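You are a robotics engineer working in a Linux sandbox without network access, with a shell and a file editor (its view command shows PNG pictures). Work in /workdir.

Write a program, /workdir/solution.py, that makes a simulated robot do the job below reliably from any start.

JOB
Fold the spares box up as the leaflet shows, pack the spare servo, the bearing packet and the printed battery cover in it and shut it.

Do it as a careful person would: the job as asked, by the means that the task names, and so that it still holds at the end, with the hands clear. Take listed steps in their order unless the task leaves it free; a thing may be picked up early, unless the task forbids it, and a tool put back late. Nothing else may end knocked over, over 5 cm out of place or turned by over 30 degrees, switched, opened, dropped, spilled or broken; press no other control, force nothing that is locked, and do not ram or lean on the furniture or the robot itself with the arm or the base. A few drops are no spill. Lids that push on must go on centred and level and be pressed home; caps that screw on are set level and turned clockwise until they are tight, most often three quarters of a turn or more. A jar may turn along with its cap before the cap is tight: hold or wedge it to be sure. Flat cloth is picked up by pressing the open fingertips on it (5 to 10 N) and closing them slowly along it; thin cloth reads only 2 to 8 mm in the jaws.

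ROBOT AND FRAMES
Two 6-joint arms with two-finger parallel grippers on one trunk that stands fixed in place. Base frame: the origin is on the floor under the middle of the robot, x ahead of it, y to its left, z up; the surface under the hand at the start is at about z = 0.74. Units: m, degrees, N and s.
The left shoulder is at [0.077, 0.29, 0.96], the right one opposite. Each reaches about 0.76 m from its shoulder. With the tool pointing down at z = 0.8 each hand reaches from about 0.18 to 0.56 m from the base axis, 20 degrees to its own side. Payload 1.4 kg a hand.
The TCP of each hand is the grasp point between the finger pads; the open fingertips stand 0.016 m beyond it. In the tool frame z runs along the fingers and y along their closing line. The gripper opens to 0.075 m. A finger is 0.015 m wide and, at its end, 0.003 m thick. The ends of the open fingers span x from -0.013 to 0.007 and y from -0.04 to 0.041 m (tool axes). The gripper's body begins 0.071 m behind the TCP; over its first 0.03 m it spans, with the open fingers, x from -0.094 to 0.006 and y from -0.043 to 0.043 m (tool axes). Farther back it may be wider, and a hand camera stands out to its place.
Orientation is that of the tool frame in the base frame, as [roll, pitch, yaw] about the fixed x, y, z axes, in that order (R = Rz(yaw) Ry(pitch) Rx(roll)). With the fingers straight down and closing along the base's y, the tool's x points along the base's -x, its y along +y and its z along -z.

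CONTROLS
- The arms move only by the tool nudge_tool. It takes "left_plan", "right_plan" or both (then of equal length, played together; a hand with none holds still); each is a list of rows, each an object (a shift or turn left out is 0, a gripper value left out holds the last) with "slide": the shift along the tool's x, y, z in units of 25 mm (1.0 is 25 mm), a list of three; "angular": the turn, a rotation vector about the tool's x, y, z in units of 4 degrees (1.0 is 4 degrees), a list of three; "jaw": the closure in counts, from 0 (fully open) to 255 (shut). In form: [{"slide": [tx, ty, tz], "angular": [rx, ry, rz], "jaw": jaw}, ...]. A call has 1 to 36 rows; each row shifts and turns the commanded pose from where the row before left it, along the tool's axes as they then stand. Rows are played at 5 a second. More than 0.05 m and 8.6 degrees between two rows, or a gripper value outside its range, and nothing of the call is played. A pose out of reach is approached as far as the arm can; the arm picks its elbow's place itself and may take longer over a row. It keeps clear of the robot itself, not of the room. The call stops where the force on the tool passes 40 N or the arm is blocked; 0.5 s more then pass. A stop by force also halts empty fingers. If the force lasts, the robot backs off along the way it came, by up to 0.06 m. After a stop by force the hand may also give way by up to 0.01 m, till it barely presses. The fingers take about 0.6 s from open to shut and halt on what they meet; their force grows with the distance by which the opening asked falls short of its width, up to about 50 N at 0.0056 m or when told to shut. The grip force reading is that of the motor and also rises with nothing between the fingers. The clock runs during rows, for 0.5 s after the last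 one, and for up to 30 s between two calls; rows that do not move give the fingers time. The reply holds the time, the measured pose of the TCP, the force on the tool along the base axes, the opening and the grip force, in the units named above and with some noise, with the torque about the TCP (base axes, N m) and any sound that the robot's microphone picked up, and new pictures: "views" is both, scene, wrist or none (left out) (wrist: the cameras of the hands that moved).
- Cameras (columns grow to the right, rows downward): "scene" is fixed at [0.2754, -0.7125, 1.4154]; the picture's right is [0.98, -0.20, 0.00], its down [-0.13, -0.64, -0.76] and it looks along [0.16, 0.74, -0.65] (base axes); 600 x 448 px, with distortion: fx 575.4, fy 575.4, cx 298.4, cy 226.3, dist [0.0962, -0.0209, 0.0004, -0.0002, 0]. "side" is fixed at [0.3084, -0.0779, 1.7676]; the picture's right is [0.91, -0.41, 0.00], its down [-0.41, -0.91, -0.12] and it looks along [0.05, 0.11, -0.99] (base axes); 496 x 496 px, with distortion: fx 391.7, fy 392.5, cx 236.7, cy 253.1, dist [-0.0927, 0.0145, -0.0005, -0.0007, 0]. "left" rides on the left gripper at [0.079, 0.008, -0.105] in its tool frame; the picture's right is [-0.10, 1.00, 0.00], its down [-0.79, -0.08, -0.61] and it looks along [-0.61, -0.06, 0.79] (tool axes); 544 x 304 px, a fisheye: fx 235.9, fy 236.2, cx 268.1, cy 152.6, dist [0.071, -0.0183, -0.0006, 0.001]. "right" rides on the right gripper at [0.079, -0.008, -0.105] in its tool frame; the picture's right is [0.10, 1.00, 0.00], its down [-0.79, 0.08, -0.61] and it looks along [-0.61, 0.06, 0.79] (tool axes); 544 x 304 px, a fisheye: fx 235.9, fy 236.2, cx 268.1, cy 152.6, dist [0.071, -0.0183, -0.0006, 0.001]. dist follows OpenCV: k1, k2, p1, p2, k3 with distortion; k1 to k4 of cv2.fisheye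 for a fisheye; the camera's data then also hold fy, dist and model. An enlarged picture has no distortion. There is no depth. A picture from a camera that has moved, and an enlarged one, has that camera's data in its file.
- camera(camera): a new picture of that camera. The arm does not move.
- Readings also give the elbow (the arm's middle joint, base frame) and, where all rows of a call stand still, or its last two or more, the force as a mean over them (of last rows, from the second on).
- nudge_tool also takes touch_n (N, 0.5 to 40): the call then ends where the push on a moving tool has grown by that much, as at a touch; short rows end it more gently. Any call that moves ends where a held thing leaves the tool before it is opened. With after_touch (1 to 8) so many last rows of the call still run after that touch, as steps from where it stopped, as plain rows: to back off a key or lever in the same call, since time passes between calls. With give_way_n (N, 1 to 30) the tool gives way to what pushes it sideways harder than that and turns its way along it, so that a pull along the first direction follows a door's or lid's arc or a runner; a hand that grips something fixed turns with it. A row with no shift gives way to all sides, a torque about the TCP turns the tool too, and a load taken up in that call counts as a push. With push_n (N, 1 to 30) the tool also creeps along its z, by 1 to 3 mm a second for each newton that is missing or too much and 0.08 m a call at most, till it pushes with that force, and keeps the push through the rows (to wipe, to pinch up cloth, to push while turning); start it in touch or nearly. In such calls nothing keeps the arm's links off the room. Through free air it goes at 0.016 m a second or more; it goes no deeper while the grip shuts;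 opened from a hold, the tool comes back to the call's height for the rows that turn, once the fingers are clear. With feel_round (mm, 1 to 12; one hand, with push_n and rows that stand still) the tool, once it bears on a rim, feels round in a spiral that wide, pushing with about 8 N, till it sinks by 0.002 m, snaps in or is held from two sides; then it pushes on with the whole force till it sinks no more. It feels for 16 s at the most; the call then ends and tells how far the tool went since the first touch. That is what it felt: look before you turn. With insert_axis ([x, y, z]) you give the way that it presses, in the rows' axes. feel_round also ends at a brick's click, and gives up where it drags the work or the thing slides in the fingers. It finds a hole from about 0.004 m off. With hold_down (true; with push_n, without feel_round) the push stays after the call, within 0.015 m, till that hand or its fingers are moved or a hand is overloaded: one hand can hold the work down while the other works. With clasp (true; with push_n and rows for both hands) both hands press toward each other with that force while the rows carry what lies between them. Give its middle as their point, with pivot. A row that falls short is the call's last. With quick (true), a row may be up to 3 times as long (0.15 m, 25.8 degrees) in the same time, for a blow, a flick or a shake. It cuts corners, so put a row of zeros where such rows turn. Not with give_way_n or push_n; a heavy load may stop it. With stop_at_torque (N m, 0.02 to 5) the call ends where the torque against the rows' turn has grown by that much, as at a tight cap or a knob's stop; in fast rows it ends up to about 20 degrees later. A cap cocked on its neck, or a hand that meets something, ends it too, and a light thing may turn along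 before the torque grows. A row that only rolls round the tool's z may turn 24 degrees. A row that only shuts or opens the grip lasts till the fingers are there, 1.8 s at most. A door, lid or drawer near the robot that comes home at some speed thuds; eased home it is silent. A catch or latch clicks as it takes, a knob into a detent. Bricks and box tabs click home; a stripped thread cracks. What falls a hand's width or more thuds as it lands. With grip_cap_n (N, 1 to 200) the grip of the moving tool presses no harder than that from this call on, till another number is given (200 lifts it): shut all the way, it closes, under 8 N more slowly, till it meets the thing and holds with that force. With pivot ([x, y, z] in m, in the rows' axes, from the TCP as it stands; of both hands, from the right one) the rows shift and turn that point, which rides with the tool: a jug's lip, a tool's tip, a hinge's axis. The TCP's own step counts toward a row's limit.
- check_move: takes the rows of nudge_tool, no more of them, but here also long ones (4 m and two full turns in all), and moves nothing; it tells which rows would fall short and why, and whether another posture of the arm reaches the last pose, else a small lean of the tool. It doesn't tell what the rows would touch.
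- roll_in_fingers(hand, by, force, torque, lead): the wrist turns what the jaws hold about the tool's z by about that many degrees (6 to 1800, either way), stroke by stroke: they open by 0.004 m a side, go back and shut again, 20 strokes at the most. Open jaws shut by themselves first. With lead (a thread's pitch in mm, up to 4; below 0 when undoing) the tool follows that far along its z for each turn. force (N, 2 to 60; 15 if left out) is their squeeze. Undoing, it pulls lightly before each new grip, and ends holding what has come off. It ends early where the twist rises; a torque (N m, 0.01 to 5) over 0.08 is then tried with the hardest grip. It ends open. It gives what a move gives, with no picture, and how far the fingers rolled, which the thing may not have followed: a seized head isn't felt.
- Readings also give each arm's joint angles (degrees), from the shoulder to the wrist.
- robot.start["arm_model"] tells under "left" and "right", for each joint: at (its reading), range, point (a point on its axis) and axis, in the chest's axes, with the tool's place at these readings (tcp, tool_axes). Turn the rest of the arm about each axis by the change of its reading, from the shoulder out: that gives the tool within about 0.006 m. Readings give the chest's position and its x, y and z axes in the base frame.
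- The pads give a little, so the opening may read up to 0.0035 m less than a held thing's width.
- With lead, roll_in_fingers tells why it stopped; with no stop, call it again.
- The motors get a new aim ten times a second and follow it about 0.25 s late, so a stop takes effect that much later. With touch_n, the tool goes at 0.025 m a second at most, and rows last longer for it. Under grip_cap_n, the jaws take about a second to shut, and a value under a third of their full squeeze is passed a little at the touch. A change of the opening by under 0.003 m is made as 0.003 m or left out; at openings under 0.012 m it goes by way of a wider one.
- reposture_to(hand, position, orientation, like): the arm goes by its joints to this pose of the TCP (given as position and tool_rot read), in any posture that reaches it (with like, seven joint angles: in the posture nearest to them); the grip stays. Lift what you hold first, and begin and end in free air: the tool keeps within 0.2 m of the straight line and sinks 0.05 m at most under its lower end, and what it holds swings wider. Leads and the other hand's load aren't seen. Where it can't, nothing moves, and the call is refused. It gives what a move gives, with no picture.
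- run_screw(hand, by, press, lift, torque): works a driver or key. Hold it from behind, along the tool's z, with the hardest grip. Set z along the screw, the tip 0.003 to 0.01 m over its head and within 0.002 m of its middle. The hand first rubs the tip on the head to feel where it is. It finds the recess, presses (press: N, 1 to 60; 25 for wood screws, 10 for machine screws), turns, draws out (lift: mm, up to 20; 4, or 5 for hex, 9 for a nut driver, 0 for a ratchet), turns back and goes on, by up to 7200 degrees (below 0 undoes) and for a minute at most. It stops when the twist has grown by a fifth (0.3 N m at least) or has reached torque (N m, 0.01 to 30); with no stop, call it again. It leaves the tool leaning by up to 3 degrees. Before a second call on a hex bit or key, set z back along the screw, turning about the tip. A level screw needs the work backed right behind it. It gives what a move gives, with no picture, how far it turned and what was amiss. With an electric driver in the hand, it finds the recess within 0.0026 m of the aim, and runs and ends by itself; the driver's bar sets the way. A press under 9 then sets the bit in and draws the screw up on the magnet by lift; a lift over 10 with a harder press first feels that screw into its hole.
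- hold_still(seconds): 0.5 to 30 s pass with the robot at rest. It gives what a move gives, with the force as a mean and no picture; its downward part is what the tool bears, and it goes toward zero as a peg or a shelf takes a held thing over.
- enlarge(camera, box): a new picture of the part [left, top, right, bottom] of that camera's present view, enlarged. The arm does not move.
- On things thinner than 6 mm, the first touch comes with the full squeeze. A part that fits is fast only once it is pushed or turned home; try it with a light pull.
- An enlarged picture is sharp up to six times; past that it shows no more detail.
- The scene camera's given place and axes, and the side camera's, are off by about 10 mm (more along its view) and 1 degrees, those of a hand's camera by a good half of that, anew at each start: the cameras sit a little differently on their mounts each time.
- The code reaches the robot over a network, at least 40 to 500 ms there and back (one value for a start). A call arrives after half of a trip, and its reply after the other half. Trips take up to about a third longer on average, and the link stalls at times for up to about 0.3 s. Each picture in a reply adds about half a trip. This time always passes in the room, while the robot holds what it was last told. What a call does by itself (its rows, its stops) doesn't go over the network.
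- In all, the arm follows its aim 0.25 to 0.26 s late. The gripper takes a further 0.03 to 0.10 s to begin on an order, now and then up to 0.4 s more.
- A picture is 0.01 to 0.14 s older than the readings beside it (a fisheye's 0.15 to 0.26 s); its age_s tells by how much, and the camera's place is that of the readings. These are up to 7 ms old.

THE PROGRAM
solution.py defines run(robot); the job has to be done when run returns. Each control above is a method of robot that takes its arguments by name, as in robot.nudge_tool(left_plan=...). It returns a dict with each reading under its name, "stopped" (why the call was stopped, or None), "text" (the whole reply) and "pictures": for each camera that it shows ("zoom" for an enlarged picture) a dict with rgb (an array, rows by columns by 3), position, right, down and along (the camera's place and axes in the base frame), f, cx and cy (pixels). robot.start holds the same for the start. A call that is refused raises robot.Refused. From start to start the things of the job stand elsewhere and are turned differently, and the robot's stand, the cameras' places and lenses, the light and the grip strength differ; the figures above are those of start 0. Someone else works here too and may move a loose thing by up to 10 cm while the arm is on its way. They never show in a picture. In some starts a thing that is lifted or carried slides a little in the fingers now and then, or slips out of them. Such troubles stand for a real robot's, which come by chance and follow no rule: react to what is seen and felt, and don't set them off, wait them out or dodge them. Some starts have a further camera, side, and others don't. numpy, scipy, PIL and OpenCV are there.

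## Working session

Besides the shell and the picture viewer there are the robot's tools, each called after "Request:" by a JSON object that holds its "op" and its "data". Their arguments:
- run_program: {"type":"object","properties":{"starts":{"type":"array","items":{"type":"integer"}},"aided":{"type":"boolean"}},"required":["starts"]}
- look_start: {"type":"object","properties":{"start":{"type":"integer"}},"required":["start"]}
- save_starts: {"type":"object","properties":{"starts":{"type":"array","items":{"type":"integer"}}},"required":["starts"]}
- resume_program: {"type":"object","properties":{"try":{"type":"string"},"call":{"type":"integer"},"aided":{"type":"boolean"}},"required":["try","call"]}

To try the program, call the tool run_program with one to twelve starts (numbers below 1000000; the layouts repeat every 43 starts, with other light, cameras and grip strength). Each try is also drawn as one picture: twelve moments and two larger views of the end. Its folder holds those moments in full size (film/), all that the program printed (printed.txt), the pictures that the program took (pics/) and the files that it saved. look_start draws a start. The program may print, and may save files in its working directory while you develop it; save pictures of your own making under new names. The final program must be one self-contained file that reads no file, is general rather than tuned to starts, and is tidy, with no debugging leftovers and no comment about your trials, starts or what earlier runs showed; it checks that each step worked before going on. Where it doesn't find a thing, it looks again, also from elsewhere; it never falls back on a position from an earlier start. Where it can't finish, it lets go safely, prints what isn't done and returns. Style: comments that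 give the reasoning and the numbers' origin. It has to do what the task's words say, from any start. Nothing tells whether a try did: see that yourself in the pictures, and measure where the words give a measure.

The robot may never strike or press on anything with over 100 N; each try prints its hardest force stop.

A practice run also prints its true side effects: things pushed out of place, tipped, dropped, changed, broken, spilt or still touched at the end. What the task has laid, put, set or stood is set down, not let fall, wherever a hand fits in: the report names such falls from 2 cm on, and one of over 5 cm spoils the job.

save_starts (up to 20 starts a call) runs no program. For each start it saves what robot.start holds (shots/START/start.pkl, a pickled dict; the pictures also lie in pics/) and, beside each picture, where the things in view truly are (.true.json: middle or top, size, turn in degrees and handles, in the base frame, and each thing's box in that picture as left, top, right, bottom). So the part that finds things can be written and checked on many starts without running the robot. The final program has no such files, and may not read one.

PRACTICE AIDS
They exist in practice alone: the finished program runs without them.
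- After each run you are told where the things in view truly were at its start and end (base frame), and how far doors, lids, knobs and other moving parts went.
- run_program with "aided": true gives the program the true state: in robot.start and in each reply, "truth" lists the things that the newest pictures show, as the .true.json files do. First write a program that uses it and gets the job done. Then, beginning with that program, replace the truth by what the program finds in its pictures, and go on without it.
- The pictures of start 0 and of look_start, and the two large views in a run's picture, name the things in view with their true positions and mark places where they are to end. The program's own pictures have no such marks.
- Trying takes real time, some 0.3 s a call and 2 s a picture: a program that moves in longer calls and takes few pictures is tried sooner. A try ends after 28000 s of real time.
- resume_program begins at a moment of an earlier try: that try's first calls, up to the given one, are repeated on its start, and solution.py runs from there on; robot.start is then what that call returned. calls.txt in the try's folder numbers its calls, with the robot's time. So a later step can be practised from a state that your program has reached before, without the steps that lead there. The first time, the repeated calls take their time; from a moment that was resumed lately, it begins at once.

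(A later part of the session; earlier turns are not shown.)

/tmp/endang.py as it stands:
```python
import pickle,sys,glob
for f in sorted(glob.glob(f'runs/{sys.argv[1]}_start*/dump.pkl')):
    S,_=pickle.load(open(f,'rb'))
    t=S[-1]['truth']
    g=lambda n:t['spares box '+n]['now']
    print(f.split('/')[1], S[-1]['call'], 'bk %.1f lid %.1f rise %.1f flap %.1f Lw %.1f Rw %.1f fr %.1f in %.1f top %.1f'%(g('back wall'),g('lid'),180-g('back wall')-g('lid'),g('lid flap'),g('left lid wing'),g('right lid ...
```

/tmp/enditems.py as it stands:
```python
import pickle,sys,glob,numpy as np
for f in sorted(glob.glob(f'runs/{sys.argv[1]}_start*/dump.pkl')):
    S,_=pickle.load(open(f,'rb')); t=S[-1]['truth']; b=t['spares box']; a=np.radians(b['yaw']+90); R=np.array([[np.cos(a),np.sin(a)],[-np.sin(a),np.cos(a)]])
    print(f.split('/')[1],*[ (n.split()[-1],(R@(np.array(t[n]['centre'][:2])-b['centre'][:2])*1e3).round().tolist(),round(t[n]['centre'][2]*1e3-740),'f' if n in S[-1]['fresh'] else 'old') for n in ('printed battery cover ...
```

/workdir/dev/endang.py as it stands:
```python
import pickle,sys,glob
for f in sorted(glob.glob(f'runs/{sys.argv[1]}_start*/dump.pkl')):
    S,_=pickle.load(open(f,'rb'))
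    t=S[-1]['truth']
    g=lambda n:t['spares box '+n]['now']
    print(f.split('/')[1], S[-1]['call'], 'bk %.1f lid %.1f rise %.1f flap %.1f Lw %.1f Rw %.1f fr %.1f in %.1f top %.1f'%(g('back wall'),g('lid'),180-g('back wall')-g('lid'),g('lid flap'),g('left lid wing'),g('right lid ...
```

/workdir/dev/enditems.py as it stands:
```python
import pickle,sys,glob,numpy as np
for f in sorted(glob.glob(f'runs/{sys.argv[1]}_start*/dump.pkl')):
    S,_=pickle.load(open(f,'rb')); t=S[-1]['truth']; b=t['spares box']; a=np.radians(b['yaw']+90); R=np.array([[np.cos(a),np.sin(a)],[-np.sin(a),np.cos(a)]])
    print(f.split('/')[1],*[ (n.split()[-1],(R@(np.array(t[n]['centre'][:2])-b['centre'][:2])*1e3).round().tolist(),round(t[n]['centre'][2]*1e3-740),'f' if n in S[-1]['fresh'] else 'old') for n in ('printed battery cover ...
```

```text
truly, at the start (base frame, m): spares box middle [0.391, -0.124, 0.741], turned -105.0 degrees; spare servo middle [0.435, 0.097, 0.75], turned -59.0 degrees; spares box inside top [0.392, -0.124, 0.742], turned -105.0 degrees; bearing packet middle [0.34, 0.097, 0.749], turned 99.0 degrees; printed battery cover middle [0.322, -0.318, 0.749], turned -118.0 degrees; black strap reel middle [0.4, 0.45, 0.755], turned -90.0 degrees; red strap reel middle [0.52, 0.44, 0.755], turned -90.0 degrees; spares box right front ear middle [0.276, -0.209, 0.741], turned to -0.0 degrees (shut 90.0, open 0.0); spares box right side middle [0.361, -0.233, 0.741], turned to -0.0 degrees (shut 90.0, open 0.0); spares box right back ear middle [0.447, -0.256, 0.741], turned to 0.0 degrees (shut 90.0, open 0.0); white tray middle [0.465, 0.255, 0.758], turned -90.0 degrees; spares box front wall middle [0.305, -0.101, 0.741], turned to -0.0 degrees (shut 90.0,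 open 0.0); orange plug middle [0.345, -0.412, 0.746], turned -90.0 degrees; spares box wall top middle [0.277, -0.093, 0.741], turned to -0.0 degrees (shut 90.0, open 0.0); spares box inner wall middle [0.249, -0.085, 0.741], turned to -0.0 degrees (shut 90.0, open 0.0); red plug middle [0.435, -0.412, 0.746], turned -90.0 degrees
truly, at the end (base frame, m): spares box middle [0.387, -0.031, 0.741], turned -90.0 degrees; spare servo middle [0.393, 0.018, 0.752], turned 0.0 degrees; spares box inside top [0.388, -0.031, 0.742], turned -90.0 degrees; bearing packet middle [0.39, -0.031, 0.751], turned 1.0 degrees; printed battery cover middle [0.389, -0.078, 0.751], turned -91.0 degrees; orange plug middle [0.345, -0.412, 0.746], turned -90.0 degrees; spares box right side middle [0.387, -0.117, 0.768], turned to 90.0 degrees (shut 90.0, open 0.0); spares box right lid wing middle [0.391, -0.112, 0.772], turned to 94.2 degrees (shut 90.0, open 0.0); spares box right front ear middle [0.327, -0.088, 0.768], turned to 89.6 degrees (shut 90.0, open 0.0); white tray middle [0.465, 0.255, 0.758], turned -90.0 degrees; red plug middle [0.435, -0.412, 0.746], turned -90.0 degrees; black strap reel middle [0.4, 0.45, 0.755], turned -90.0 degrees; spares box wall top middle [0.327, -0.031, 0.795], turned to 86.9 degrees (shut 90.0, open 0.0); spares box right back ear middle [0.447, -0.088, 0.768], turned to 89.5 degrees (shut 90.0, open 0.0); spares box left side middle [0.387, 0.054, 0.768], turned to 91.2 degrees (shut 90.0, open 0.0); spares box front wall middle [0.325, -0.031, 0.768], turned to 89.5 degrees (shut 90.0, open 0.0)
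truly, parts that move: spares box right front ear turns from 90 (shut) to 0 (open) degrees: -0 at the start, -72.7 to 162.9 on the way, 89.6 at the end; spares box right side turns from 90 (shut) to 0 (open) degrees: -0 at the start, -0 to 163 on the way, 90 at the end; spares box right back ear turns from 90 (shut) to 0 (open) degrees: 0 at the start, -76.3 to 172 on the way, 89.5 at the end; spares box front wall turns from 90 (shut) to 0 (open) degrees: -0 at the start, -0.1 to 90.4 on the way, 89.5 at the end; spares box wall top turns from 90 (shut) to 0 (open) degrees: -0 at the start, -0 to 97.2 on the way, 86.9 at the end; spares box inner wall turns from 90 (shut) to 0 (open) degrees: -0 at the start, -0 to 108.5 on the way, 92.4 at the end; spares box left front ear turns from 90 (shut) to 0 (open) degrees: -0 at the start, -64.5 to 163.6 on the way, 89.6 at the end; spares box left side turns from 90 (shut) to 0 (open) degrees: -0 at the start, -0 to 161 on the way, 91.2 at the end

start 246: the program ran to its end; ended at 943 s after 403 calls; force stops 0; side effects: none; picture: runs/089_start246/film.png
truly, at the start (base frame, m): spares box middle [0.332, 0.045, 0.741], turned -66.0 degrees; spare servo middle [0.288, 0.245, 0.75], turned 59.0 degrees; spares box inside top [0.333, 0.045, 0.742], turned -66.0 degrees; bearing packet middle [0.423, 0.247, 0.75], turned -61.0 degrees; printed battery cover middle [0.34, -0.168, 0.749], turned -64.0 degrees; spares box front wall middle [0.25, 0.008, 0.741], turned to -0.0 degrees (shut 90.0, open 0.0); spares box wall top middle [0.224, -0.005, 0.741], turned to -0.0 degrees (shut 90.0, open 0.0); spares box right front ear middle [0.297, -0.095, 0.741], turned to -0.0 degrees (shut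 90.0, open 0.0); spares box inner wall middle [0.197, -0.017, 0.741], turned to -0.0 degrees (shut 90.0, open 0.0); spares box right side middle [0.379, -0.058, 0.741], turned to -0.0 degrees (shut 90.0, open 0.0); spares box left front ear middle [0.204, 0.11, 0.741], turned to -0.0 degrees (shut 90.0, open 0.0); spares box left side middle [0.285, 0.148, 0.741], turned to 0.0 degrees (shut 90.0, open 0.0); spares box left back ear middle [0.366, 0.184, 0.741], turned to 0.0 degrees (shut 90.0, open 0.0); spares box back wall middle [0.413, 0.082, 0.741], turned to -0.0 degrees (shut 90.0, open 0.0); spares box right back ear middle [0.459, -0.021, 0.741], turned to 0.0 degrees (shut 90.0, open 0.0); spares box left lid wing middle [0.451, 0.212, 0.741], turned to -0.0 degrees (shut 90.0, open 0.0)
truly, at the end (base frame, m): spares box middle [0.383, 0.005, 0.741], turned -90.0 degrees; spare servo middle [0.383, 0.051, 0.752], turned 1.0 degrees; bearing packet middle [0.383, 0.004, 0.751], turned -179.0 degrees; orange plug middle [0.295, -0.262, 0.746], turned -90.0 degrees; red plug middle [0.385, -0.262, 0.746], turned -90.0 degrees; yellow plug middle [0.25, -0.382, 0.746], turned -90.0 degrees; blue plug middle [0.34, -0.382, 0.746], turned -90.0 degrees; spares box left side middle [0.383, 0.09, 0.768], turned to 91.3 degrees (shut 90.0, open 0.0); white tray middle [0.415, 0.405, 0.758], turned -90.0 degrees; spares box left lid wing middle [0.386, 0.085, 0.772], turned to 94.5 degrees (shut 90.0, open 0.0); spares box left front ear middle [0.323, 0.06, 0.767], turned to 89.6 degrees (shut 90.0, open 0.0); spares box right side middle [0.383, -0.082, 0.768], turned to 89.6 degrees (shut 90.0, open 0.0); spares box right lid wing middle [0.386, -0.076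, 0.772], turned to 94.7 degrees (shut 90.0, open 0.0); spares box wall top middle [0.323, 0.004, 0.795], turned to 87.2 degrees (shut 90.0, open 0.0); spares box left back ear middle [0.442, 0.061, 0.767], turned to 89.9 degrees (shut 90.0, open 0.0); spares box front wall middle [0.32, 0.004, 0.768], turned to 89.5 degrees (shut 90.0, open 0.0)
truly, parts that move: spares box front wall turns from 90 (shut) to 0 (open) degrees: -0 at the start, -0.3 to 90.5 on the way, 89.5 at the end; spares box wall top turns from 90 (shut) to 0 (open) degrees: -0 at the start, -0 to 98.9 on the way, 87.2 at the end; spares box right front ear turns from 90 (shut) to 0 (open) degrees: -0 at the start, -72.3 to 163.7 on the way, 89.6 at the end; spares box inner wall turns from 90 (shut) to 0 (open) degrees: -0 at the start, -0 to 105.9 on the way, 92 at the end; spares box right side turns from 90 (shut) to 0 (open) degrees: -0 at the start, -0 to 163.1 on the way, 89.6 at the end; spares box left front ear turns from 90 (shut) to 0 (open) degrees: -0 at the start, -72.1 to 163.3 on the way, 89.6 at the end; spares box left side turns from 90 (shut) to 0 (open) degrees: 0 at the start, 0 to 162.9 on the way, 91.3 at the end; spares box left back ear turns from 90 (shut) to 0 (open) degrees: 0 at the start, -75.2 to 172.1 on the way, 89.9 at the end

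start 249: the program ran to its end; ended at 989 s after 404 calls; force stops 0; side effects: none; picture: runs/089_start249/film.png
truly, at the start (base frame, m): spares box middle [0.467, -0.049, 0.741], turned -116.0 degrees; spare servo middle [0.351, 0.143, 0.75], turned -39.0 degrees; spares box inside top [0.468, -0.05, 0.742], turned -116.0 degrees; bearing packet middle [0.62, 0.095, 0.749], turned -103.0 degrees; printed battery cover middle [0.417, -0.246, 0.749], turned 67.0 degrees; spares box right front ear middle [0.337, -0.111, 0.741], turned to -0.0 degrees (shut 90.0, open 0.0); spares box right side middle [0.417, -0.151, 0.741], turned to -0.0 degrees (shut 90.0, open 0.0); spares box wall top middle [0.36, 0.003, 0.741], turned to -0.0 degrees (shut 90.0, open 0.0); spares box front wall middle [0.387, -0.01, 0.741], turned to -0.0 degrees (shut 90.0, open 0.0); spares box inner wall middle [0.334, 0.016, 0.741], turned to -0.0 degrees (shut 90.0, open 0.0); spares box left front ear middle [0.436, 0.091, 0.741], turned to -0.0 degrees (shut 90.0, open 0.0); spares box right back ear middle [0.496, -0.19, 0.741], turned to 0.0 degrees (shut 90.0, open 0.0); spares box back wall middle [0.547, -0.089, 0.741], turned to -0.0 degrees (shut 90.0, open 0.0); spares box left side middle [0.517, 0.052, 0.741], turned to -0.0 degrees (shut 90.0, open 0.0); orange plug middle [0.395, -0.362, 0.746], turned -90.0 degrees; spares box right lid wing middle [0.581, -0.22, 0.741], turned to 0.0 degrees (shut 90.0, open 0.0)
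truly, at the end (base frame, m): spares box middle [0.377, -0.034, 0.741], turned -89.0 degrees; spare servo middle [0.384, 0.02, 0.752], turned 2.0 degrees; bearing packet middle [0.38, -0.033, 0.751], turned -178.0 degrees; printed battery cover middle [0.38, -0.076, 0.751], turned 90.0 degrees; orange plug middle [0.395, -0.362, 0.746], turned -90.0 degrees; spares box right side middle [0.379, -0.12, 0.768], turned to 90.5 degrees (shut 90.0, open 0.0); spares box right lid wing middle [0.381, -0.115, 0.774], turned to 95.0 degrees (shut 90.0, open 0.0); spares box wall top middle [0.317, -0.035, 0.795], turned to 86.5 degrees (shut 90.0, open 0.0); red plug middle [0.485, -0.362, 0.746], turned -90.0 degrees; yellow plug middle [0.35, -0.482, 0.746], turned -90.0 degrees; spares box right back ear middle [0.438, -0.09, 0.767], turned to 89.5 degrees (shut 90.0, open 0.0); spares box front wall middle [0.315, -0.035, 0.768], turned to 89.5 degrees (shut 90.0, open 0.0); spares box lid flap middle [0.324, -0.035, 0.77], turned to 86.8 degrees (shut 90.0, open 0.0); spares box inner wall middle [0.32, -0.035, 0.769], turned to 92.7 degrees (shut 90.0, open 0.0); spares box lid middle [0.383, -0.034, 0.794], turned to 93.1 degrees (shut 90.0, open 0.0); spares box left side middle [0.376, 0.051, 0.768], turned to 91.2 degrees (shut 90.0, open 0.0)
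truly, parts that move: spares box right front ear turns from 90 (shut) to 0 (open) degrees: -0 at the start, -73.1 to 162.8 on the way, 89.6 at the end; spares box right side turns from 90 (shut) to 0 (open) degrees: -0 at the start, -0 to 163.3 on the way, 90.5 at the end; spares box wall top turns from 90 (shut) to 0 (open) degrees: -0 at the start, -0 to 88.4 on the way, 86.5 at the end; spares box front wall turns from 90 (shut) to 0 (open) degrees: -0 at the start, -0.4 to 90.4 on the way, 89.5 at the end; spares box inner wall turns from 90 (shut) to 0 (open) degrees: -0 at the start, -0 to 108.9 on the way, 92.7 at the end; spares box left front ear turns from 90 (shut) to 0 (open) degrees: -0 at the start, -65.7 to 164.2 on the way, 89.6 at the end; spares box right back ear turns from 90 (shut) to 0 (open) degrees: 0 at the start, -77.4 to 172.1 on the way, 89.5 at the end; spares box back wall turns from 90 (shut) to 0 (open) degrees: -0 at the start, -1.8 to 90.4 on the way, 87.8 at the end

start 251: the program ran to its end; ended at 1079 s after 494 calls; force stops 0; side effects: none; picture: runs/089_start251/film.png
truly, at the start (base frame, m): spares box middle [0.326, 0.021, 0.741], turned -61.0 degrees; spare servo middle [0.241, 0.191, 0.75], turned -101.0 degrees; spares box inside top [0.327, 0.021, 0.742], turned -61.0 degrees; bearing packet middle [0.472, 0.181, 0.751], turned 0.0 degrees; printed battery cover middle [0.473, -0.148, 0.749], turned 147.0 degrees; spares box right front ear middle [0.302, -0.121, 0.741], turned to -0.0 degrees (shut 90.0, open 0.0); spares box right side middle [0.381, -0.079, 0.741], turned to -0.0 degrees (shut 90.0, open 0.0); spares box front wall middle [0.248, -0.022, 0.741], turned to -0.0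 degrees (shut 90.0, open 0.0); spares box left side middle [0.272, 0.12, 0.741], turned to 0.0 degrees (shut 90.0, open 0.0); spares box wall top middle [0.222, -0.036, 0.741], turned to -0.0 degrees (shut 90.0, open 0.0); spares box left back ear middle [0.35, 0.162, 0.741], turned to 0.0 degrees (shut 90.0, open 0.0); spares box inner wall middle [0.197, -0.05, 0.741], turned to -0.0 degrees (shut 90.0, open 0.0); spares box right back ear middle [0.458, -0.036, 0.741], turned to 0.0 degrees (shut 90.0, open 0.0); spares box left front ear middle [0.194, 0.077, 0.741], turned to 0.0 degrees (shut 90.0, open 0.0); spares box back wall middle [0.405, 0.063, 0.741], turned to -0.0 degrees (shut 90.0, open 0.0); spares box left lid wing middle [0.433, 0.196, 0.741], turned to 0.0 degrees (shut 90.0, open 0.0)
truly, at the end (base frame, m): spares box middle [0.38, 0.014, 0.741], turned -88.0 degrees; spare servo middle [0.389, 0.065, 0.752], turned -2.0 degrees; bearing packet middle [0.385, 0.017, 0.751], turned 2.0 degrees; printed battery cover middle [0.385, -0.033, 0.751], turned 91.0 degrees; red plug middle [0.335, -0.312, 0.746], turned -90.0 degrees; orange plug middle [0.245, -0.312, 0.746], turned -90.0 degrees; white tray middle [0.365, 0.355, 0.758], turned -90.0 degrees; blue plug middle [0.29, -0.432, 0.746], turned -90.0 degrees; spares box right side middle [0.382, -0.072, 0.768], turned to 90.3 degrees (shut 90.0, open 0.0); spares box right lid wing middle [0.385, -0.067, 0.774], turned to 93.9 degrees (shut 90.0, open 0.0); spares box left side middle [0.377, 0.099, 0.768], turned to 91.2 degrees (shut 90.0, open 0.0); spares box left lid wing middle [0.38, 0.094, 0.774], turned to 95.1 degrees (shut 90.0, open 0.0); spares box right front ear middle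 [0.322, -0.045, 0.768], turned to 89.6 degrees (shut 90.0, open 0.0); spares box left front ear middle [0.318, 0.068, 0.767], turned to 89.6 degrees (shut 90.0, open 0.0); yellow plug middle [0.2, -0.432, 0.746], turned -90.0 degrees; spares box wall top middle [0.32, 0.012, 0.795], turned to 87.3 degrees (shut 90.0, open 0.0)
truly, parts that move: spares box right front ear turns from 90 (shut) to 0 (open) degrees: -0 at the start, -71.9 to 162.5 on the way, 89.6 at the end; spares box right side turns from 90 (shut) to 0 (open) degrees: -0 at the start, -0 to 162.9 on the way, 90.3 at the end; spares box front wall turns from 90 (shut) to 0 (open) degrees: -0 at the start, -0 to 90.4 on the way, 89.5 at the end; spares box left side turns from 90 (shut) to 0 (open) degrees: 0 at the start, 0 to 162.9 on the way, 91.2 at the end; spares box wall top turns from 90 (shut) to 0 (open) degrees: -0 at the start, -0 to 101.4 on the way, 87.3 at the end; spares box left back ear turns from 90 (shut) to 0 (open) degrees: 0 at the start, -73.8 to 172.1 on the way, 89.9 at the end; spares box inner wall turns from 90 (shut) to 0 (open) degrees: -0 at the start, -0 to 107 on the way, 92 at the end; spares box right back ear turns from 90 (shut) to 0 (open) degrees: 0 at the start, -74.1 to 172.1 on the way, 89.6 at the end

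start 252: the program ran to its end; ended at 1139 s after 534 calls; force stops 0; side effects: none; picture: runs/089_start252/film.png
truly, at the start (base frame, m): spares box middle [0.308, 0.016, 0.741], turned -78.0 degrees; spare servo middle [0.192, 0.192, 0.75], turned 58.0 degrees; spares box inside top [0.31, 0.016, 0.742], turned -78.0 degrees; bearing packet middle [0.449, 0.184, 0.751], turned 163.0 degrees; printed battery cover middle [0.372, -0.192, 0.749], turned -31.0 degrees; spares box left back ear middle [0.372, 0.144, 0.741], turned to 0.0 degrees (shut 90.0, open 0.0); spares box left side middle [0.285, 0.127, 0.741], turned to -0.0 degrees (shut 90.0, open 0.0); spares box left lid wing middle [0.461, 0.153, 0.741], turned to -0.0 degrees (shut 90.0, open 0.0); white tray middle [0.365, 0.355, 0.758], turned -90.0 degrees; spares box right front ear middle [0.244, -0.113, 0.741], turned to -0.0 degrees (shut 90.0, open 0.0); spares box back wall middle [0.396, 0.034, 0.741], turned to -0.0 degrees (shut 90.0, open 0.0); spares box front wall middle [0.221, -0.002, 0.741], turned to -0.0 degrees (shut 90.0, open 0.0); spares box right side middle [0.332, -0.095, 0.741], turned to -0.0 degrees (shut 90.0, open 0.0); spares box left front ear middle [0.198, 0.108, 0.741], turned to -0.0 degrees (shut 90.0, open 0.0); spares box wall top middle [0.192, -0.009, 0.741], turned to -0.0 degrees (shut 90.0, open 0.0); spares box inner wall middle [0.164, -0.014, 0.741], turned to -0.0 degrees (shut 90.0, open 0.0)
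truly, at the end (base frame, m): spares box middle [0.392, -0.025, 0.741], turned -94.0 degrees; spare servo middle [0.397, 0.023, 0.752], turned -6.0 degrees; bearing packet middle [0.396, -0.023, 0.751], turned -3.0 degrees; printed battery cover middle [0.394, -0.074, 0.751], turned -94.0 degrees; orange plug middle [0.245, -0.312, 0.746], turned -90.0 degrees; red plug middle [0.335, -0.312, 0.746], turned -90.0 degrees; white tray middle [0.365, 0.355, 0.758], turned -90.0 degrees; blue plug middle [0.29, -0.432, 0.746], turned -90.0 degrees; yellow plug middle [0.2, -0.432, 0.746], turned -90.0 degrees; spares box right side middle [0.385, -0.11, 0.768], turned to 90.8 degrees (shut 90.0, open 0.0); spares box right lid wing middle [0.389, -0.105, 0.772], turned to 96.1 degrees (shut 90.0, open 0.0); spares box left side middle [0.398, 0.061, 0.768], turned to 91.2 degrees (shut 90.0, open 0.0); spares box left lid wing middle [0.401, 0.056, 0.772], turned to 94.6 degrees (shut 90.0, open 0.0); spares box right front ear middle [0.328, -0.076, 0.767], turned to 89.6 degrees (shut 90.0, open 0.0); spares box left front ear middle [0.336, 0.036, 0.767], turned to 89.6 degrees (shut 90.0, open 0.0); spares box wall top middle [0.332, -0.02, 0.795], turned to 87.1 degrees (shut 90.0, open 0.0)
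truly, parts that move: spares box left back ear turns from 90 (shut) to 0 (open) degrees: 0 at the start, -73.4 to 172.1 on the way, 89.6 at the end; spares box left side turns from 90 (shut) to 0 (open) degrees: -0 at the start, -0 to 162.8 on the way, 91.2 at the end; spares box left lid wing turns from 90 (shut) to 0 (open) degrees: -0 at the start, -0 to 172 on the way, 94.6 at the end; spares box right front ear turns from 90 (shut) to 0 (open) degrees: -0 at the start, -71.7 to 162.2 on the way, 89.6 at the end; spares box back wall turns from 90 (shut) to 0 (open) degrees: -0 at the start, -1.8 to 90.5 on the way, 87.9 at the end; spares box front wall turns from 90 (shut) to 0 (open) degrees: -0 at the start, -0.2 to 90.5 on the way, 89.5 at the end; spares box right side turns from 90 (shut) to 0 (open) degrees: -0 at the start, -0 to 162.9 on the way, 90.8 at the end; spares box left front ear turns from 90 (shut) to 0 (open) degrees: -0 at the start, -71.7 to 163 on the way, 89.6 at the end

start 253: the program ran to its end; ended at 935 s after 368 calls; force stops 0; side effects: none; picture: runs/089_start253/film.png
truly, at the start (base frame, m): spares box middle [0.468, 0.015, 0.741], turned -71.0 degrees; spare servo middle [0.355, 0.25, 0.75], turned -167.0 degrees; spares box inside top [0.469, 0.016, 0.742], turned -71.0 degrees; bearing packet middle [0.491, 0.247, 0.749], turned 8.0 degrees; printed battery cover middle [0.333, -0.188, 0.749], turned 60.0 degrees; spares box inner wall middle [0.329, -0.033, 0.741], turned to -0.0 degrees (shut 90.0, open 0.0); spares box wall top middle [0.356, -0.024, 0.741], turned to -0.0 degrees (shut 90.0, open 0.0); spares box right front ear middle [0.421, -0.12, 0.741], turned to -0.0 degrees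 (shut 90.0, open 0.0); spares box front wall middle [0.384, -0.014, 0.741], turned to -0.0 degrees (shut 90.0, open 0.0); orange plug middle [0.345, -0.262, 0.746], turned -90.0 degrees; spares box left front ear middle [0.347, 0.092, 0.741], turned to -0.0 degrees (shut 90.0, open 0.0); spares box left side middle [0.43, 0.122, 0.741], turned to -0.0 degrees (shut 90.0, open 0.0); spares box right side middle [0.505, -0.091, 0.741], turned to -0.0 degrees (shut 90.0, open 0.0); red plug middle [0.435, -0.262, 0.746], turned -90.0 degrees; spares box left back ear middle [0.514, 0.151, 0.741], turned to 0.0 degrees (shut 90.0, open 0.0); white tray middle [0.465, 0.405, 0.758], turned -90.0 degrees
truly, at the end (base frame, m): spares box middle [0.385, 0.009, 0.741], turned -93.0 degrees; spare servo middle [0.39, 0.058, 0.752], turned 177.0 degrees; spares box inside top [0.386, 0.009, 0.742], turned -93.0 degrees; bearing packet middle [0.383, 0.013, 0.751], turned -3.0 degrees; printed battery cover middle [0.38, -0.038, 0.751], turned 86.0 degrees; orange plug middle [0.345, -0.262, 0.746], turned -90.0 degrees; yellow plug middle [0.3, -0.382, 0.746], turned -90.0 degrees; red plug middle [0.435, -0.262, 0.746], turned -90.0 degrees; blue plug middle [0.39, -0.382, 0.746], turned -90.0 degrees; spares box right side middle [0.38, -0.077, 0.768], turned to 90.5 degrees (shut 90.0, open 0.0); spares box right lid wing middle [0.383, -0.072, 0.773], turned to 94.7 degrees (shut 90.0, open 0.0); spares box left side middle [0.39, 0.094, 0.768], turned to 91.2 degrees (shut 90.0, open 0.0); spares box left lid wing middle [0.392, 0.09, 0.773], turned to 94.3 degrees (shut 90.0, open 0.0); spares box left front ear middle [0.328, 0.068, 0.767], turned to 89.6 degrees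 (shut 90.0, open 0.0); spares box right front ear middle [0.322, -0.044, 0.767], turned to 89.6 degrees (shut 90.0, open 0.0); white tray middle [0.465, 0.405, 0.758], turned -90.0 degrees
truly, parts that move: spares box inner wall turns from 90 (shut) to 0 (open) degrees: -0 at the start, -0 to 107.8 on the way, 92.2 at the end; spares box wall top turns from 90 (shut) to 0 (open) degrees: -0 at the start, -0 to 99.7 on the way, 87 at the end; spares box right front ear turns from 90 (shut) to 0 (open) degrees: -0 at the start, -72.1 to 161.8 on the way, 89.6 at the end; spares box front wall turns from 90 (shut) to 0 (open) degrees: -0 at the start, -0 to 90.5 on the way, 89.5 at the end; spares box left front ear turns from 90 (shut) to 0 (open) degrees: -0 at the start, -72.3 to 164 on the way, 89.6 at the end; spares box left side turns from 90 (shut) to 0 (open) degrees: -0 at the start, -0 to 163 on the way, 91.2 at the end; spares box right side turns from 90 (shut) to 0 (open) degrees: -0 at the start, -0 to 162.9 on the way, 90.5 at the end; spares box left back ear turns from 90 (shut) to 0 (open) degrees: 0 at the start, -75.7 to 172.1 on the way, 89.9 at the end

start 255: the program ran to its end; ended at 1071 s after 649 calls; force stops 0; side effects: none; picture: runs/089_start255/film.png
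truly, at the start (base frame, m): spares box middle [0.353, -0.114, 0.741], turned -115.0 degrees; spare servo middle [0.427, 0.097, 0.75], turned 24.0 degrees; spares box inside top [0.354, -0.114, 0.742], turned -115.0 degrees; bearing packet middle [0.593, 0.071, 0.749], turned 165.0 degrees; printed battery cover middle [0.396, -0.318, 0.749], turned -55.0 degrees; black strap reel middle [0.35, 0.45, 0.755], turned -90.0 degrees; red strap reel middle [0.47, 0.44, 0.755], turned -90.0 degrees; spares box right side middle [0.305, -0.216, 0.741], turned to -0.0 degrees (shut 90.0, open 0.0); spares box right front ear middle [0.225, -0.179, 0.741], turned to -0.0 degrees (shut 90.0, open 0.0); spares box front wall middle [0.272, -0.076, 0.741], turned to -0.0 degrees (shut 90.0, open 0.0); spares box wall top middle [0.245, -0.064, 0.741], turned to -0.0 degrees (shut 90.0, open 0.0); spares box right back ear middle [0.386, -0.253, 0.741], turned to 0.0 degrees (shut 90.0, open 0.0); spares box inner wall middle [0.219, -0.052, 0.741], turned to -0.0 degrees (shut 90.0, open 0.0); spares box back wall middle [0.434, -0.151, 0.741], turned to -0.0 degrees (shut 90.0, open 0.0); white tray middle [0.415, 0.255, 0.758], turned -90.0 degrees; spares box left side middle [0.4, -0.011, 0.741], turned to -0.0 degrees (shut 90.0, open 0.0)
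truly, at the end (base frame, m): spares box middle [0.377, -0.039, 0.741], turned -92.0 degrees; spare servo middle [0.383, 0.009, 0.752], turned -3.0 degrees; spares box inside top [0.378, -0.039, 0.742], turned -92.0 degrees; bearing packet middle [0.38, -0.039, 0.751], turned 178.0 degrees; printed battery cover middle [0.38, -0.083, 0.751], turned -92.0 degrees; white tray middle [0.415, 0.255, 0.758], turned -90.0 degrees; orange plug middle [0.295, -0.412, 0.746], turned -90.0 degrees; spares box right side middle [0.374, -0.125, 0.768], turned to 89.9 degrees (shut 90.0, open 0.0); spares box right lid wing middle [0.377, -0.12, 0.774], turned to 94.8 degrees (shut 90.0, open 0.0); spares box right front ear middle [0.315, -0.094, 0.768], turned to 89.6 degrees (shut 90.0, open 0.0); red plug middle [0.385, -0.412, 0.746], turned -90.0 degrees; black strap reel middle [0.35, 0.45, 0.755], turned -90.0 degrees; spares box wall top middle [0.317, -0.037, 0.795], turned to 86.8 degrees (shut 90.0, open 0.0); spares box left side middle [0.38, 0.047, 0.768], turned to 91.2 degrees (shut 90.0, open 0.0); spares box left lid wing middle [0.382, 0.042, 0.774], turned to 93.4 degrees (shut 90.0, open 0.0); spares box lid flap middle [0.324, -0.037, 0.771], turned to 87.3 degrees (shut 90.0, open 0.0)
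truly, parts that move: spares box right side turns from 90 (shut) to 0 (open) degrees: -0 at the start, -0 to 163.3 on the way, 89.9 at the end; spares box right front ear turns from 90 (shut) to 0 (open) degrees: -0 at the start, -73.1 to 162.6 on the way, 89.6 at the end; spares box front wall turns from 90 (shut) to 0 (open) degrees: -0 at the start, -0 to 90.5 on the way, 89.5 at the end; spares box wall top turns from 90 (shut) to 0 (open) degrees: -0 at the start, -0 to 96 on the way, 86.8 at the end; spares box right back ear turns from 90 (shut) to 0 (open) degrees: 0 at the start, -77.4 to 172.1 on the way, 89.6 at the end; spares box inner wall turns from 90 (shut) to 0 (open) degrees: -0 at the start, -0 to 107.9 on the way, 92.4 at the end; spares box back wall turns from 90 (shut) to 0 (open) degrees: -0 at the start, -1.9 to 90.5 on the way, 87.8 at the end; spares box left side turns from 90 (shut) to 0 (open) degrees: -0 at the start, -0 to 162.9 on the way, 91.2 at the end

start 256: the program ran to its end; ended at 1042 s after 387 calls; force stops 0; side effects: none; picture: runs/089_start256/film.png
truly, at the start (base frame, m): spares box middle [0.395, 0.02, 0.741], turned -66.0 degrees; spare servo middle [0.452, 0.247, 0.75], turned 41.0 degrees; spares box inside top [0.396, 0.021, 0.742], turned -66.0 degrees; bearing packet middle [0.554, 0.25, 0.749], turned -25.0 degrees; printed battery cover middle [0.472, -0.17, 0.749], turned -83.0 degrees; spares box right front ear middle [0.358, -0.119, 0.741], turned to -0.0 degrees (shut 90.0, open 0.0); spares box wall top middle [0.286, -0.027, 0.741], turned to -0.0 degrees (shut 90.0, open 0.0); spares box front wall middle [0.313, -0.015, 0.741], turned to -0.0 degrees (shut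 90.0, open 0.0); spares box inner wall middle [0.259, -0.039, 0.741], turned to -0.0 degrees (shut 90.0, open 0.0); black strap reel middle [0.4, 0.6, 0.755], turned -90.0 degrees; spares box right side middle [0.44, -0.083, 0.741], turned to -0.0 degrees (shut 90.0, open 0.0); orange plug middle [0.345, -0.262, 0.746], turned -90.0 degrees; spares box left front ear middle [0.268, 0.088, 0.741], turned to -0.0 degrees (shut 90.0, open 0.0); red plug middle [0.435, -0.262, 0.746], turned -90.0 degrees; spares box right back ear middle [0.521, -0.048, 0.741], turned to 0.0 degrees (shut 90.0, open 0.0); spares box back wall middle [0.477, 0.056, 0.741], turned to -0.0 degrees (shut 90.0, open 0.0)
truly, at the end (base frame, m): spares box middle [0.373, 0.02, 0.741], turned -89.0 degrees; spare servo middle [0.374, 0.071, 0.752], turned 2.0 degrees; spares box inside top [0.374, 0.02, 0.742], turned -89.0 degrees; bearing packet middle [0.369, 0.017, 0.751], turned -179.0 degrees; printed battery cover middle [0.376, -0.026, 0.751], turned -86.0 degrees; orange plug middle [0.345, -0.262, 0.746], turned -90.0 degrees; yellow plug middle [0.3, -0.382, 0.746], turned -90.0 degrees; red plug middle [0.435, -0.262, 0.746], turned -90.0 degrees; blue plug middle [0.39, -0.382, 0.746], turned -90.0 degrees; spares box left side middle [0.371, 0.105, 0.768], turned to 90.4 degrees (shut 90.0, open 0.0); spares box left lid wing middle [0.374, 0.101, 0.772], turned to 94.9 degrees (shut 90.0, open 0.0); spares box left front ear middle [0.312, 0.075, 0.768], turned to 89.6 degrees (shut 90.0, open 0.0); spares box right side middle [0.375, -0.066, 0.768], turned to 89.6 degrees (shut 90.0, open 0.0); spares box right lid wing middle [0.378, -0.061, 0.772], turned to 95.0 degrees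 (shut 90.0, open 0.0); spares box right front ear middle [0.314, -0.039, 0.768], turned to 89.6 degrees (shut 90.0, open 0.0); white tray middle [0.465, 0.405, 0.758], turned -90.0 degrees
truly, parts that move: spares box right front ear turns from 90 (shut) to 0 (open) degrees: -0 at the start, -71.5 to 163 on the way, 89.6 at the end; spares box wall top turns from 90 (shut) to 0 (open) degrees: -0 at the start, -0 to 100.5 on the way, 88.3 at the end; spares box front wall turns from 90 (shut) to 0 (open) degrees: -0 at the start, -0.2 to 90.5 on the way, 89.5 at the end; spares box inner wall turns from 90 (shut) to 0 (open) degrees: -0 at the start, -0 to 108.1 on the way, 90.9 at the end; spares box right side turns from 90 (shut) to 0 (open) degrees: -0 at the start, -0 to 162.9 on the way, 89.6 at the end; spares box left front ear turns from 90 (shut) to 0 (open) degrees: -0 at the start, -72.1 to 163.9 on the way, 89.6 at the end; spares box right back ear turns from 90 (shut) to 0 (open) degrees: 0 at the start, -72.7 to 172.1 on the way, 89.8 at the end; spares box back wall turns from 90 (shut) to 0 (open) degrees: -0 at the start, -1.7 to 90.4 on the way, 87.9 at the end

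start 257: the program ran to its end; ended at 1069 s after 425 calls; force stops 0; side effects: none; picture: runs/089_start257/film.png
truly, at the start (base frame, m): spares box middle [0.412, -0.042, 0.741], turned -78.0 degrees; spare servo middle [0.299, 0.142, 0.75], turned -51.0 degrees; spares box inside top [0.413, -0.042, 0.742], turned -78.0 degrees; bearing packet middle [0.525, 0.145, 0.749], turned -50.0 degrees; printed battery cover middle [0.291, -0.267, 0.749], turned -23.0 degrees; spares box right front ear middle [0.349, -0.171, 0.741], turned to -0.0 degrees (shut 90.0, open 0.0); spares box right side middle [0.436, -0.153, 0.741], turned to -0.0 degrees (shut 90.0, open 0.0); spares box front wall middle [0.325, -0.061, 0.741], turned to -0.0 degrees (shut 90.0, open 0.0); spares box wall top middle [0.296, -0.067, 0.741], turned to -0.0 degrees (shut 90.0, open 0.0); spares box left front ear middle [0.301, 0.049, 0.741], turned to -0.0 degrees (shut 90.0, open 0.0); spares box inner wall middle [0.268, -0.073, 0.741], turned to -0.0 degrees (shut 90.0, open 0.0); spares box left side middle [0.388, 0.068, 0.741], turned to -0.0 degrees (shut 90.0, open 0.0); spares box right back ear middle [0.522, -0.134, 0.741], turned to 0.0 degrees (shut 90.0, open 0.0); red plug middle [0.385, -0.362, 0.746], turned -90.0 degrees; orange plug middle [0.295, -0.362, 0.746], turned -90.0 degrees; spares box left back ear middle [0.475, 0.087, 0.741], turned to 0.0 degrees (shut 90.0, open 0.0)
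truly, at the end (base frame, m): spares box middle [0.379, -0.022, 0.741], turned -88.0 degrees; spare servo middle [0.381, 0.028, 0.752], turned 0.0 degrees; spares box inside top [0.38, -0.022, 0.742], turned -88.0 degrees; bearing packet middle [0.38, -0.019, 0.751], turned -179.0 degrees; printed battery cover middle [0.386, -0.067, 0.751], turned -89.0 degrees; orange plug middle [0.295, -0.362, 0.746], turned -90.0 degrees; white tray middle [0.415, 0.305, 0.758], turned -90.0 degrees; red plug middle [0.385, -0.362, 0.746], turned -90.0 degrees; spares box right side middle [0.381, -0.108, 0.768], turned to 90.7 degrees (shut 90.0, open 0.0); spares box right lid wing middle [0.385, -0.103, 0.772], turned to 95.1 degrees (shut 90.0, open 0.0); spares box wall top middle [0.319, -0.024, 0.795], turned to 87.0 degrees (shut 90.0, open 0.0); black strap reel middle [0.35, 0.5, 0.755], turned -90.0 degrees; spares box front wall middle [0.317, -0.024, 0.768], turned to 89.5 degrees (shut 90.0, open 0.0); spares box inner wall middle [0.322, -0.024, 0.769], turned to 92.2 degrees (shut 90.0, open 0.0); blue plug middle [0.34, -0.482, 0.746], turned -90.0 degrees; spares box lid flap middle [0.325, -0.024, 0.766], turned to 84.8 degrees (shut 90.0, open 0.0)
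truly, parts that move: spares box right front ear turns from 90 (shut) to 0 (open) degrees: -0 at the start, -72.2 to 162.5 on the way, 89.6 at the end; spares box right side turns from 90 (shut) to 0 (open) degrees: -0 at the start, -0 to 163 on the way, 90.7 at the end; spares box front wall turns from 90 (shut) to 0 (open) degrees: -0 at the start, -0.2 to 90.4 on the way, 89.5 at the end; spares box wall top turns from 90 (shut) to 0 (open) degrees: -0 at the start, -0 to 88.8 on the way, 87 at the end; spares box left front ear turns from 90 (shut) to 0 (open) degrees: -0 at the start, -72.3 to 164.7 on the way, 89.6 at the end; spares box inner wall turns from 90 (shut) to 0 (open) degrees: -0 at the start, -0 to 107.8 on the way, 92.2 at the end; spares box left side turns from 90 (shut) to 0 (open) degrees: -0 at the start, -0 to 163.1 on the way, 90.9 at the end; spares box right back ear turns from 90 (shut) to 0 (open) degrees: 0 at the start, -75.4 to 172.1 on the way, 89.5 at the end
```

```bash
cd /workdir && cp -r src /tmp/src_089 && ./lp 0 089 | grep -vE "REACH|click|^real|DONE" | cut -c1-140; python3 dev/endang.py 089; python3 dev/enditems.py 089
```

```text
# runs/089_start125 6 strokes, 26 looks, cal:22 placed:83 sides:123 ears:209 tipped:218 front:241 flap:297 wings:327 open:368 packed:426 shu
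# runs/089_start168 6 strokes, 28 looks, cal:22 placed:107 sides:153 ears:239 tipped:248 front:271 flap:418 wings:564 open:581 packed:638 sh
 BACK OFF ['<lambda>', 'shift'] the grip has missed
# runs/089_start211 6 strokes, 28 looks, cal:22 placed:110 sides:150 ears:236 tipped:253 front:279 flap:335 wings:365 open:405 packed:485 sh
 NOTE 265 stopped in row 3 (right hand): the held thing left the tool; the commanded pose is now the 
# runs/089_start246 6 strokes, 23 looks, cal:22 placed:81 sides:121 ears:207 tipped:216 front:239 flap:270 wings:300 open:317 packed:374 shu
# runs/089_start249 6 strokes, 25 looks, cal:22 placed:82 sides:122 ears:208 tipped:217 front:240 flap:271 wings:301 open:318 packed:375 shu
# runs/089_start251 6 strokes, 26 looks, cal:22 placed:111 sides:151 ears:245 tipped:254 front:277 flap:308 wings:338 open:355 packed:465 sh
# runs/089_start252 6 strokes, 27 looks, cal:22 placed:81 sides:121 ears:215 tipped:224 front:247 flap:278 wings:320 open:337 packed:505 shu
# runs/089_start253 6 strokes, 25 looks, cal:22 placed:46 sides:86 ears:172 tipped:181 front:204 flap:235 wings:265 open:282 packed:339 shut
# runs/089_start255 6 strokes, 25 looks, cal:22 placed:276 sides:316 ears:402 tipped:411 front:437 flap:516 wings:546 open:563 packed:620 sh
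 NOTE 423 stopped in row 3 (right hand): the held thing left the tool; the commanded pose is now the 
# runs/089_start256 6 strokes, 24 looks, cal:22 placed:59 sides:99 ears:185 tipped:194 front:220 flap:251 wings:281 open:298 packed:358 shut
 NOTE 206 stopped in row 3 (right hand): the held thing left the tool; the commanded pose is now the 
# runs/089_start257 6 strokes, 26 looks, cal:22 placed:63 sides:103 ears:197 tipped:206 front:229 flap:291 wings:321 open:338 packed:396 shu
# runs/089_start82 6 strokes, 27 looks, cal:22 placed:110 sides:150 ears:236 tipped:245 front:271 flap:327 wings:357 open:397 packed:478 shu
 NOTE 257 stopped in row 3 (right hand): the held thing left the tool; the commanded pose is now the 
089_start125 454 bk 87.9 lid 95.1 rise -3.0 flap 84.8 Lw 95.7 Rw 95.4 fr 89.5 in 92.1 top 87.2 fresh
089_start168 666 bk 87.8 lid 92.8 rise -0.6 flap 87.1 Lw 93.6 Rw 94.7 fr 89.5 in 92.0 top 87.3 fresh
089_start211 513 bk 87.9 lid 95.1 rise -3.0 flap 84.8 Lw 94.7 Rw 94.2 fr 89.5 in 92.4 top 86.9 fresh
089_start246 402 bk 87.9 lid 94.5 rise -2.4 flap 85.4 Lw 94.5 Rw 94.7 fr 89.5 in 92.0 top 87.2 fresh
089_start249 403 bk 87.8 lid 93.1 rise -0.9 flap 86.8 Lw 89.6 Rw 95.0 fr 89.5 in 92.7 top 86.5 fresh
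089_start251 493 bk 87.8 lid 92.7 rise -0.5 flap 87.2 Lw 95.1 Rw 93.9 fr 89.5 in 92.0 top 87.3 fresh
089_start252 533 bk 87.9 lid 94.9 rise -2.8 flap 84.9 Lw 94.6 Rw 96.1 fr 89.5 in 92.2 top 87.1 fresh
089_start253 367 bk 87.9 lid 93.5 rise -1.4 flap 86.4 Lw 94.3 Rw 94.7 fr 89.5 in 92.2 top 87.0 fresh
089_start255 648 bk 87.8 lid 92.6 rise -0.4 flap 87.3 Lw 93.4 Rw 94.8 fr 89.5 in 92.4 top 86.8 fresh
089_start256 386 bk 87.9 lid 94.8 rise -2.7 flap 85.1 Lw 94.9 Rw 95.0 fr 89.5 in 90.9 top 88.3 fresh
089_start257 424 bk 87.9 lid 95.0 rise -2.9 flap 84.8 Lw 94.0 Rw 95.1 fr 89.5 in 92.2 top 87.0 fresh
089_start82 506 bk 87.9 lid 95.0 rise -2.9 flap 84.8 Lw 94.9 Rw 94.3 fr 89.5 in 91.1 top 88.1 fresh
089_start125 ('cover', [2.0, -44.0], 11, 'f') ('packet', [-1.0, 1.0], 11, 'f') ('servo', [-3.0, 45.0], 12, 'old')
089_start168 ('cover', [5.0, -47.0], 11, 'f') ('packet', [4.0, 2.0], 11, 'f') ('servo', [4.0, 49.0], 12, 'f')
089_start211 ('cover', [2.0, -47.0], 11, 'f') ('packet', [3.0, 0.0], 11, 'f') ('servo', [6.0, 49.0], 12, 'f')
089_start246 ('cover', [6.0, -44.0], 11, 'f') ('packet', [0.0, -1.0], 11, 'f') ('servo', [0.0, 46.0], 12, 'f')
089_start249 ('cover', [2.0, -42.0], 11, 'f') ('packet', [3.0, 1.0], 11, 'f') ('servo', [8.0, 54.0], 12, 'f')
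089_start251 ('cover', [3.0, -47.0], 11, 'f') ('packet', [5.0, 3.0], 11, 'f') ('servo', [11.0, 51.0], 12, 'f')
089_start252 ('cover', [5.0, -49.0], 11, 'f') ('packet', [4.0, 2.0], 11, 'f') ('servo', [2.0, 48.0], 12, 'f')
089_start253 ('cover', [-3.0, -47.0], 11, 'f') ('packet', [-2.0, 4.0], 11, 'f') ('servo', [2.0, 49.0], 12, 'f')
089_start255 ('cover', [5.0, -44.0], 11, 'f') ('packet', [3.0, 0.0], 11, 'f') ('servo', [4.0, 48.0], 12, 'f')
089_start256 ('cover', [2.0, -46.0], 11, 'f') ('packet', [-4.0, -3.0], 11, 'f') ('servo', [2.0, 51.0], 12, 'f')
089_start257 ('cover', [5.0, -45.0], 11, 'f') ('packet', [1.0, 3.0], 11, 'f') ('servo', [4.0, 50.0], 12, 'f')
089_start82 ('cover', [3.0, -47.0], 11, 'f') ('packet', [1.0, 1.0], 11, 'f') ('servo', [3.0, 48.0], 12, 'f')
```

```bash
cd /workdir && for s in 82 125 168 211; do echo "## $s"; grep -E "^==|shift|draw|servo|pack lean|room|BACK" runs/089_start$s/log.txt | grep -vE "click|== (cal|sides|ears|tipped)" | ./sq | sed 's/ t=.*//' | cut -c1-70 | tr '\n' '|'; echo; done; for s in 251 252; do echo "## $s"; sed -n '/== open/,$p' runs/089_start$s/log.txt | grep -E "shift|draw|servo|packet|cover|pack lean|room|BACK" | ./sq | cut -c1-70 | tr '\n' '|'; echo; done
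```

```text
## 82
22 servo [429 93] -58 e[-4 0]1|37 shift bearing packet [337.4 92.7] -> [338 96] hold (90, 0)|61 servo [429 91] -60 e[-3 -2]-0|68 shift servo [429 90.7] -> [428 90] hold (0, 0) db[2 1 0]|80 servo [429 88] -3 e[0 -4]-2|95 shift bearing packet [336.5 95.5] -> [338 108] hold (90, 0) db[2 1 |== placed 110|== front 271|274 servo [427 89] -2 e[-1 -4]-1|281 shift servo [427.3 88.9] -> [284 60] hold (0, 12) db[2 2 0]|293 servo [281 63] -86 e[-2 1]4|== flap 327|== wings 357|360 servo [280 62] -87 e[-3 0]3|365 shift servo [280.4 61.8] -> [404 102] hold (0, 12)|377 servo [400 104] -86 e[-3 2]4|== open 397|401 pack lean 0|419 servo [399 102] -87 e[-4 0]3|422 servo [400 103] -87 e[-3 1]3|423 draw servo [400.4 102.8] -> [428 102]|435 servo [422 105] -87 e[-2 2]2|442 servo [420 103] -88 e[-3 0]0|443 pack lean 0|456 servo [392 -1] -2 e[4 -5]1|463 pack lean 0|== packed 478|== shut 507|
## 125
22 servo [428 92] -58 e[-4 0]1|37 shift bearing packet [337.3 92 ] -> [344 114] hold (90, 0)|61 servo [430 90] -60 e[-3 -2]-0|68 shift servo [429.6 89.9] -> [428 90] hold (0, 0)|80 servo [426 88] 0 e[-1 -4]2|== placed 83|== front 241|244 servo [427 88] -3 e[-1 -4]-1|251 shift servo [426.9 88.1] -> [302 66] hold (0, 12) db[2 1 0]|263 servo [300 69] -87 e[-3 -1]2|== flap 297|== wings 327|330 servo [300 69] -87 e[-3 -1]2|336 shift servo [300 69.4] -> [410 102] hold (0, 0)|348 servo [412 98] -92 e[2 -3]1|== open 368|372 pack lean 0|390 servo [411 97] -93 e[1 -4]-0|391 pack lean 12|404 servo [384 -2] -4 e[3 -6]-7|411 pack lean 0|== packed 426|== shut 455|
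## 168
22 servo [428 94] -60 e[-5 0]-0|31 servo [429 92] -60 e[-3 -2]-0|38 shift servo [428.9 91.5] -> [428 108] hold (0, 0) db[2 2 0]|50 servo [423 112] -90 e[-3 2]1|65 shift bearing packet [338.3 92.8] -> [338 108] hold (90, 0) db[2 2 | BACK OFF ['<lambda>', 'shift'] the grip has missed|92 shift bearing packet [304.2 76 ] -> [302 108] hold (90, 0) db[2 -12|== placed 107|== front 271|274 servo [423 110] -87 e[-4 0]4|282 servo [424 111] -92 e[-3 1]-1|285 servo [424 110] -92 e[-3 0]-1|293 servo [424 111] -87 e[-3 1]4|296 servo [424 111] -90 e[-3 1]1|304 servo [424 111] -90 e[-2 1]1|307 servo [424 111] -92 e[-2 1]-1|315 servo [425 111] -87 e[-2 1]4|318 servo [424 111] -90 e[-3 2]1|326 servo [424 111] -90 e[-2 2]1|340 servo [422 110] -90 e[-4 0]1|348 servo [424 111] -92 e[-3 1]-1|351 servo [424 111] -92 e[-3 1]-1|359 servo [424 112] -87 e[-3 2]4|362 servo [424 112] -87 e[-3 2]4|370 servo [424 111] -92 e[-3 2]-1|373 servo [424 111] -92 e[-3 1]-1|381 servo [423 111] -90 e[-4 1]1|384 servo [423 109] -92 e[-3 -1]-1|392 servo [422 110] -90 e[-4 0]1|== flap 418|421 servo [422 109] -92 e[-4 -1]-1|429 servo [424 109] -92 e[-3 -1]-1|432 servo [423 110] -90 e[-3 0]1|440 servo [424 111] -87 e[-2 2]4|443 servo [424 112] -90 e[-3 2]1|451 servo [425 110] -87 e[-2 0]4|454 servo [425 110] -92 e[-2 0]-1|462 servo [424 110] -87 e[-3 0]4|465 servo [424 108] -92 e[-3 -1]-1|473 servo [424 108] -87 e[-3 -1]4|494 servo [423 110] -92 e[-4 0]-1|502 servo [424 108] -92 e[-3 -2]-1|505 servo [423 109] -92 e[-4 -1]-1|513 servo [424 108] -87 e[-2 -2]4|516 servo [423 110] -90 e[-4 1]1|524 servo [424 110] -92 e[-3 0]-1|527 servo [424 111] -90 e[-3 1]1|535 servo [424 111] -90 e[-3 2]1|538 servo [424 111] -92 e[-2 1]-1|546 servo [424 111] -90 e[-3 1]1|== wings 564|== open 581|585 pack lean 0|603 servo [423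 109] -92 e[-4 -1]-1|604 pack lean 0|616 servo [384 0] -3 e[3 -6]-2|623 pack lean 0|== packed 638|== shut 667|
## 211
22 servo [430 92] -60 e[-4 1]0|37 shift bearing packet [338.7 91.3] -> [338 96] hold (90, 0)|61 servo [429 91] -60 e[-5 0]0|68 shift servo [428.9 90.6] -> [428 90] hold (0, 0)|80 servo [431 90] 0 e[0 -3]1|95 shift bearing packet [337.3 96.3] -> [338 108] hold (90, 0)|== placed 110|== front 279|282 servo [431 91] 0 e[0 -3]1|289 shift servo [430.7 90.7] -> [296 60] hold (0, 12)|301 servo [294 62] -87 e[-3 0]3|== flap 335|== wings 365|368 servo [293 62] -90 e[-4 -1]0|373 shift servo [293 61.5] -> [404 102] hold (0, 12)|385 servo [399 105] -87 e[-4 1]2|== open 405|409 pack lean 0|427 servo [399 104] -87 e[-4 0]2|430 servo [399 105] -87 e[-4 0]2|431 draw servo [399.4 104.6] -> [428 102]|443 servo [424 104] -86 e[-3 3]2|450 servo [423 101] -87 e[-4 1]1|451 pack lean 12|463 servo [390 0] 0 e[3 -5]0|470 pack lean 0|== packed 485|== shut 514|
## 251
358 cover [429 -198] 2 e[0 1]2|359 pack lean 0 bk30|371 cover [392 -61] -2 e[5 2]-1|377 servo [248 183] -104 e[-4 2]1|383 servo [247 182] -105 e[-4 1]0|410 shift servo [247.5 182.3] -> [260 180] hold (0, 34) db[0 -3 0]|422 servo [258 184] -86 e[-5 3]5|428 servo [259 184] -87 e[-4 3]4|429 pack lean 0 db[1 -2 0]|441 servo [393 33] -3 e[2 -3]1|449 packet [483 177] 0 e[-1 0]-0|450 pack lean 0 db[0 -2 0]|462 packet [389 -4] 0 e[3 8]-0|
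## 252
340 cover [374 -200] 2 e[-2 -1]1|341 pack lean 0 bk31|353 cover [386 -56] 2 e[2 0]1|360 servo [170 201] 63 e[-2 1]1|367 servo [171 202] 63 e[-1 2]1|385 draw servo [171.5 202.3] -> [254 204]|402 servo [219 208] 64 e[4 1]-1|408 servo [216 210] 64 e[1 3]-0|414 servo [215 209] 64 e[0 2]-0|452 draw servo [215.3 209.4] -> [266 204]|464 servo [264 204] 63 e[2 2]-2|470 servo [264 203] 63 e[2 1]-2|471 pack lean 0|483 servo [384 35] 0 e[5 -6]1|489 packet [397 243] 0 e[-1 1]-1|490 pack lean 0|502 packet [381 0] 3 e[0 5]1|
```

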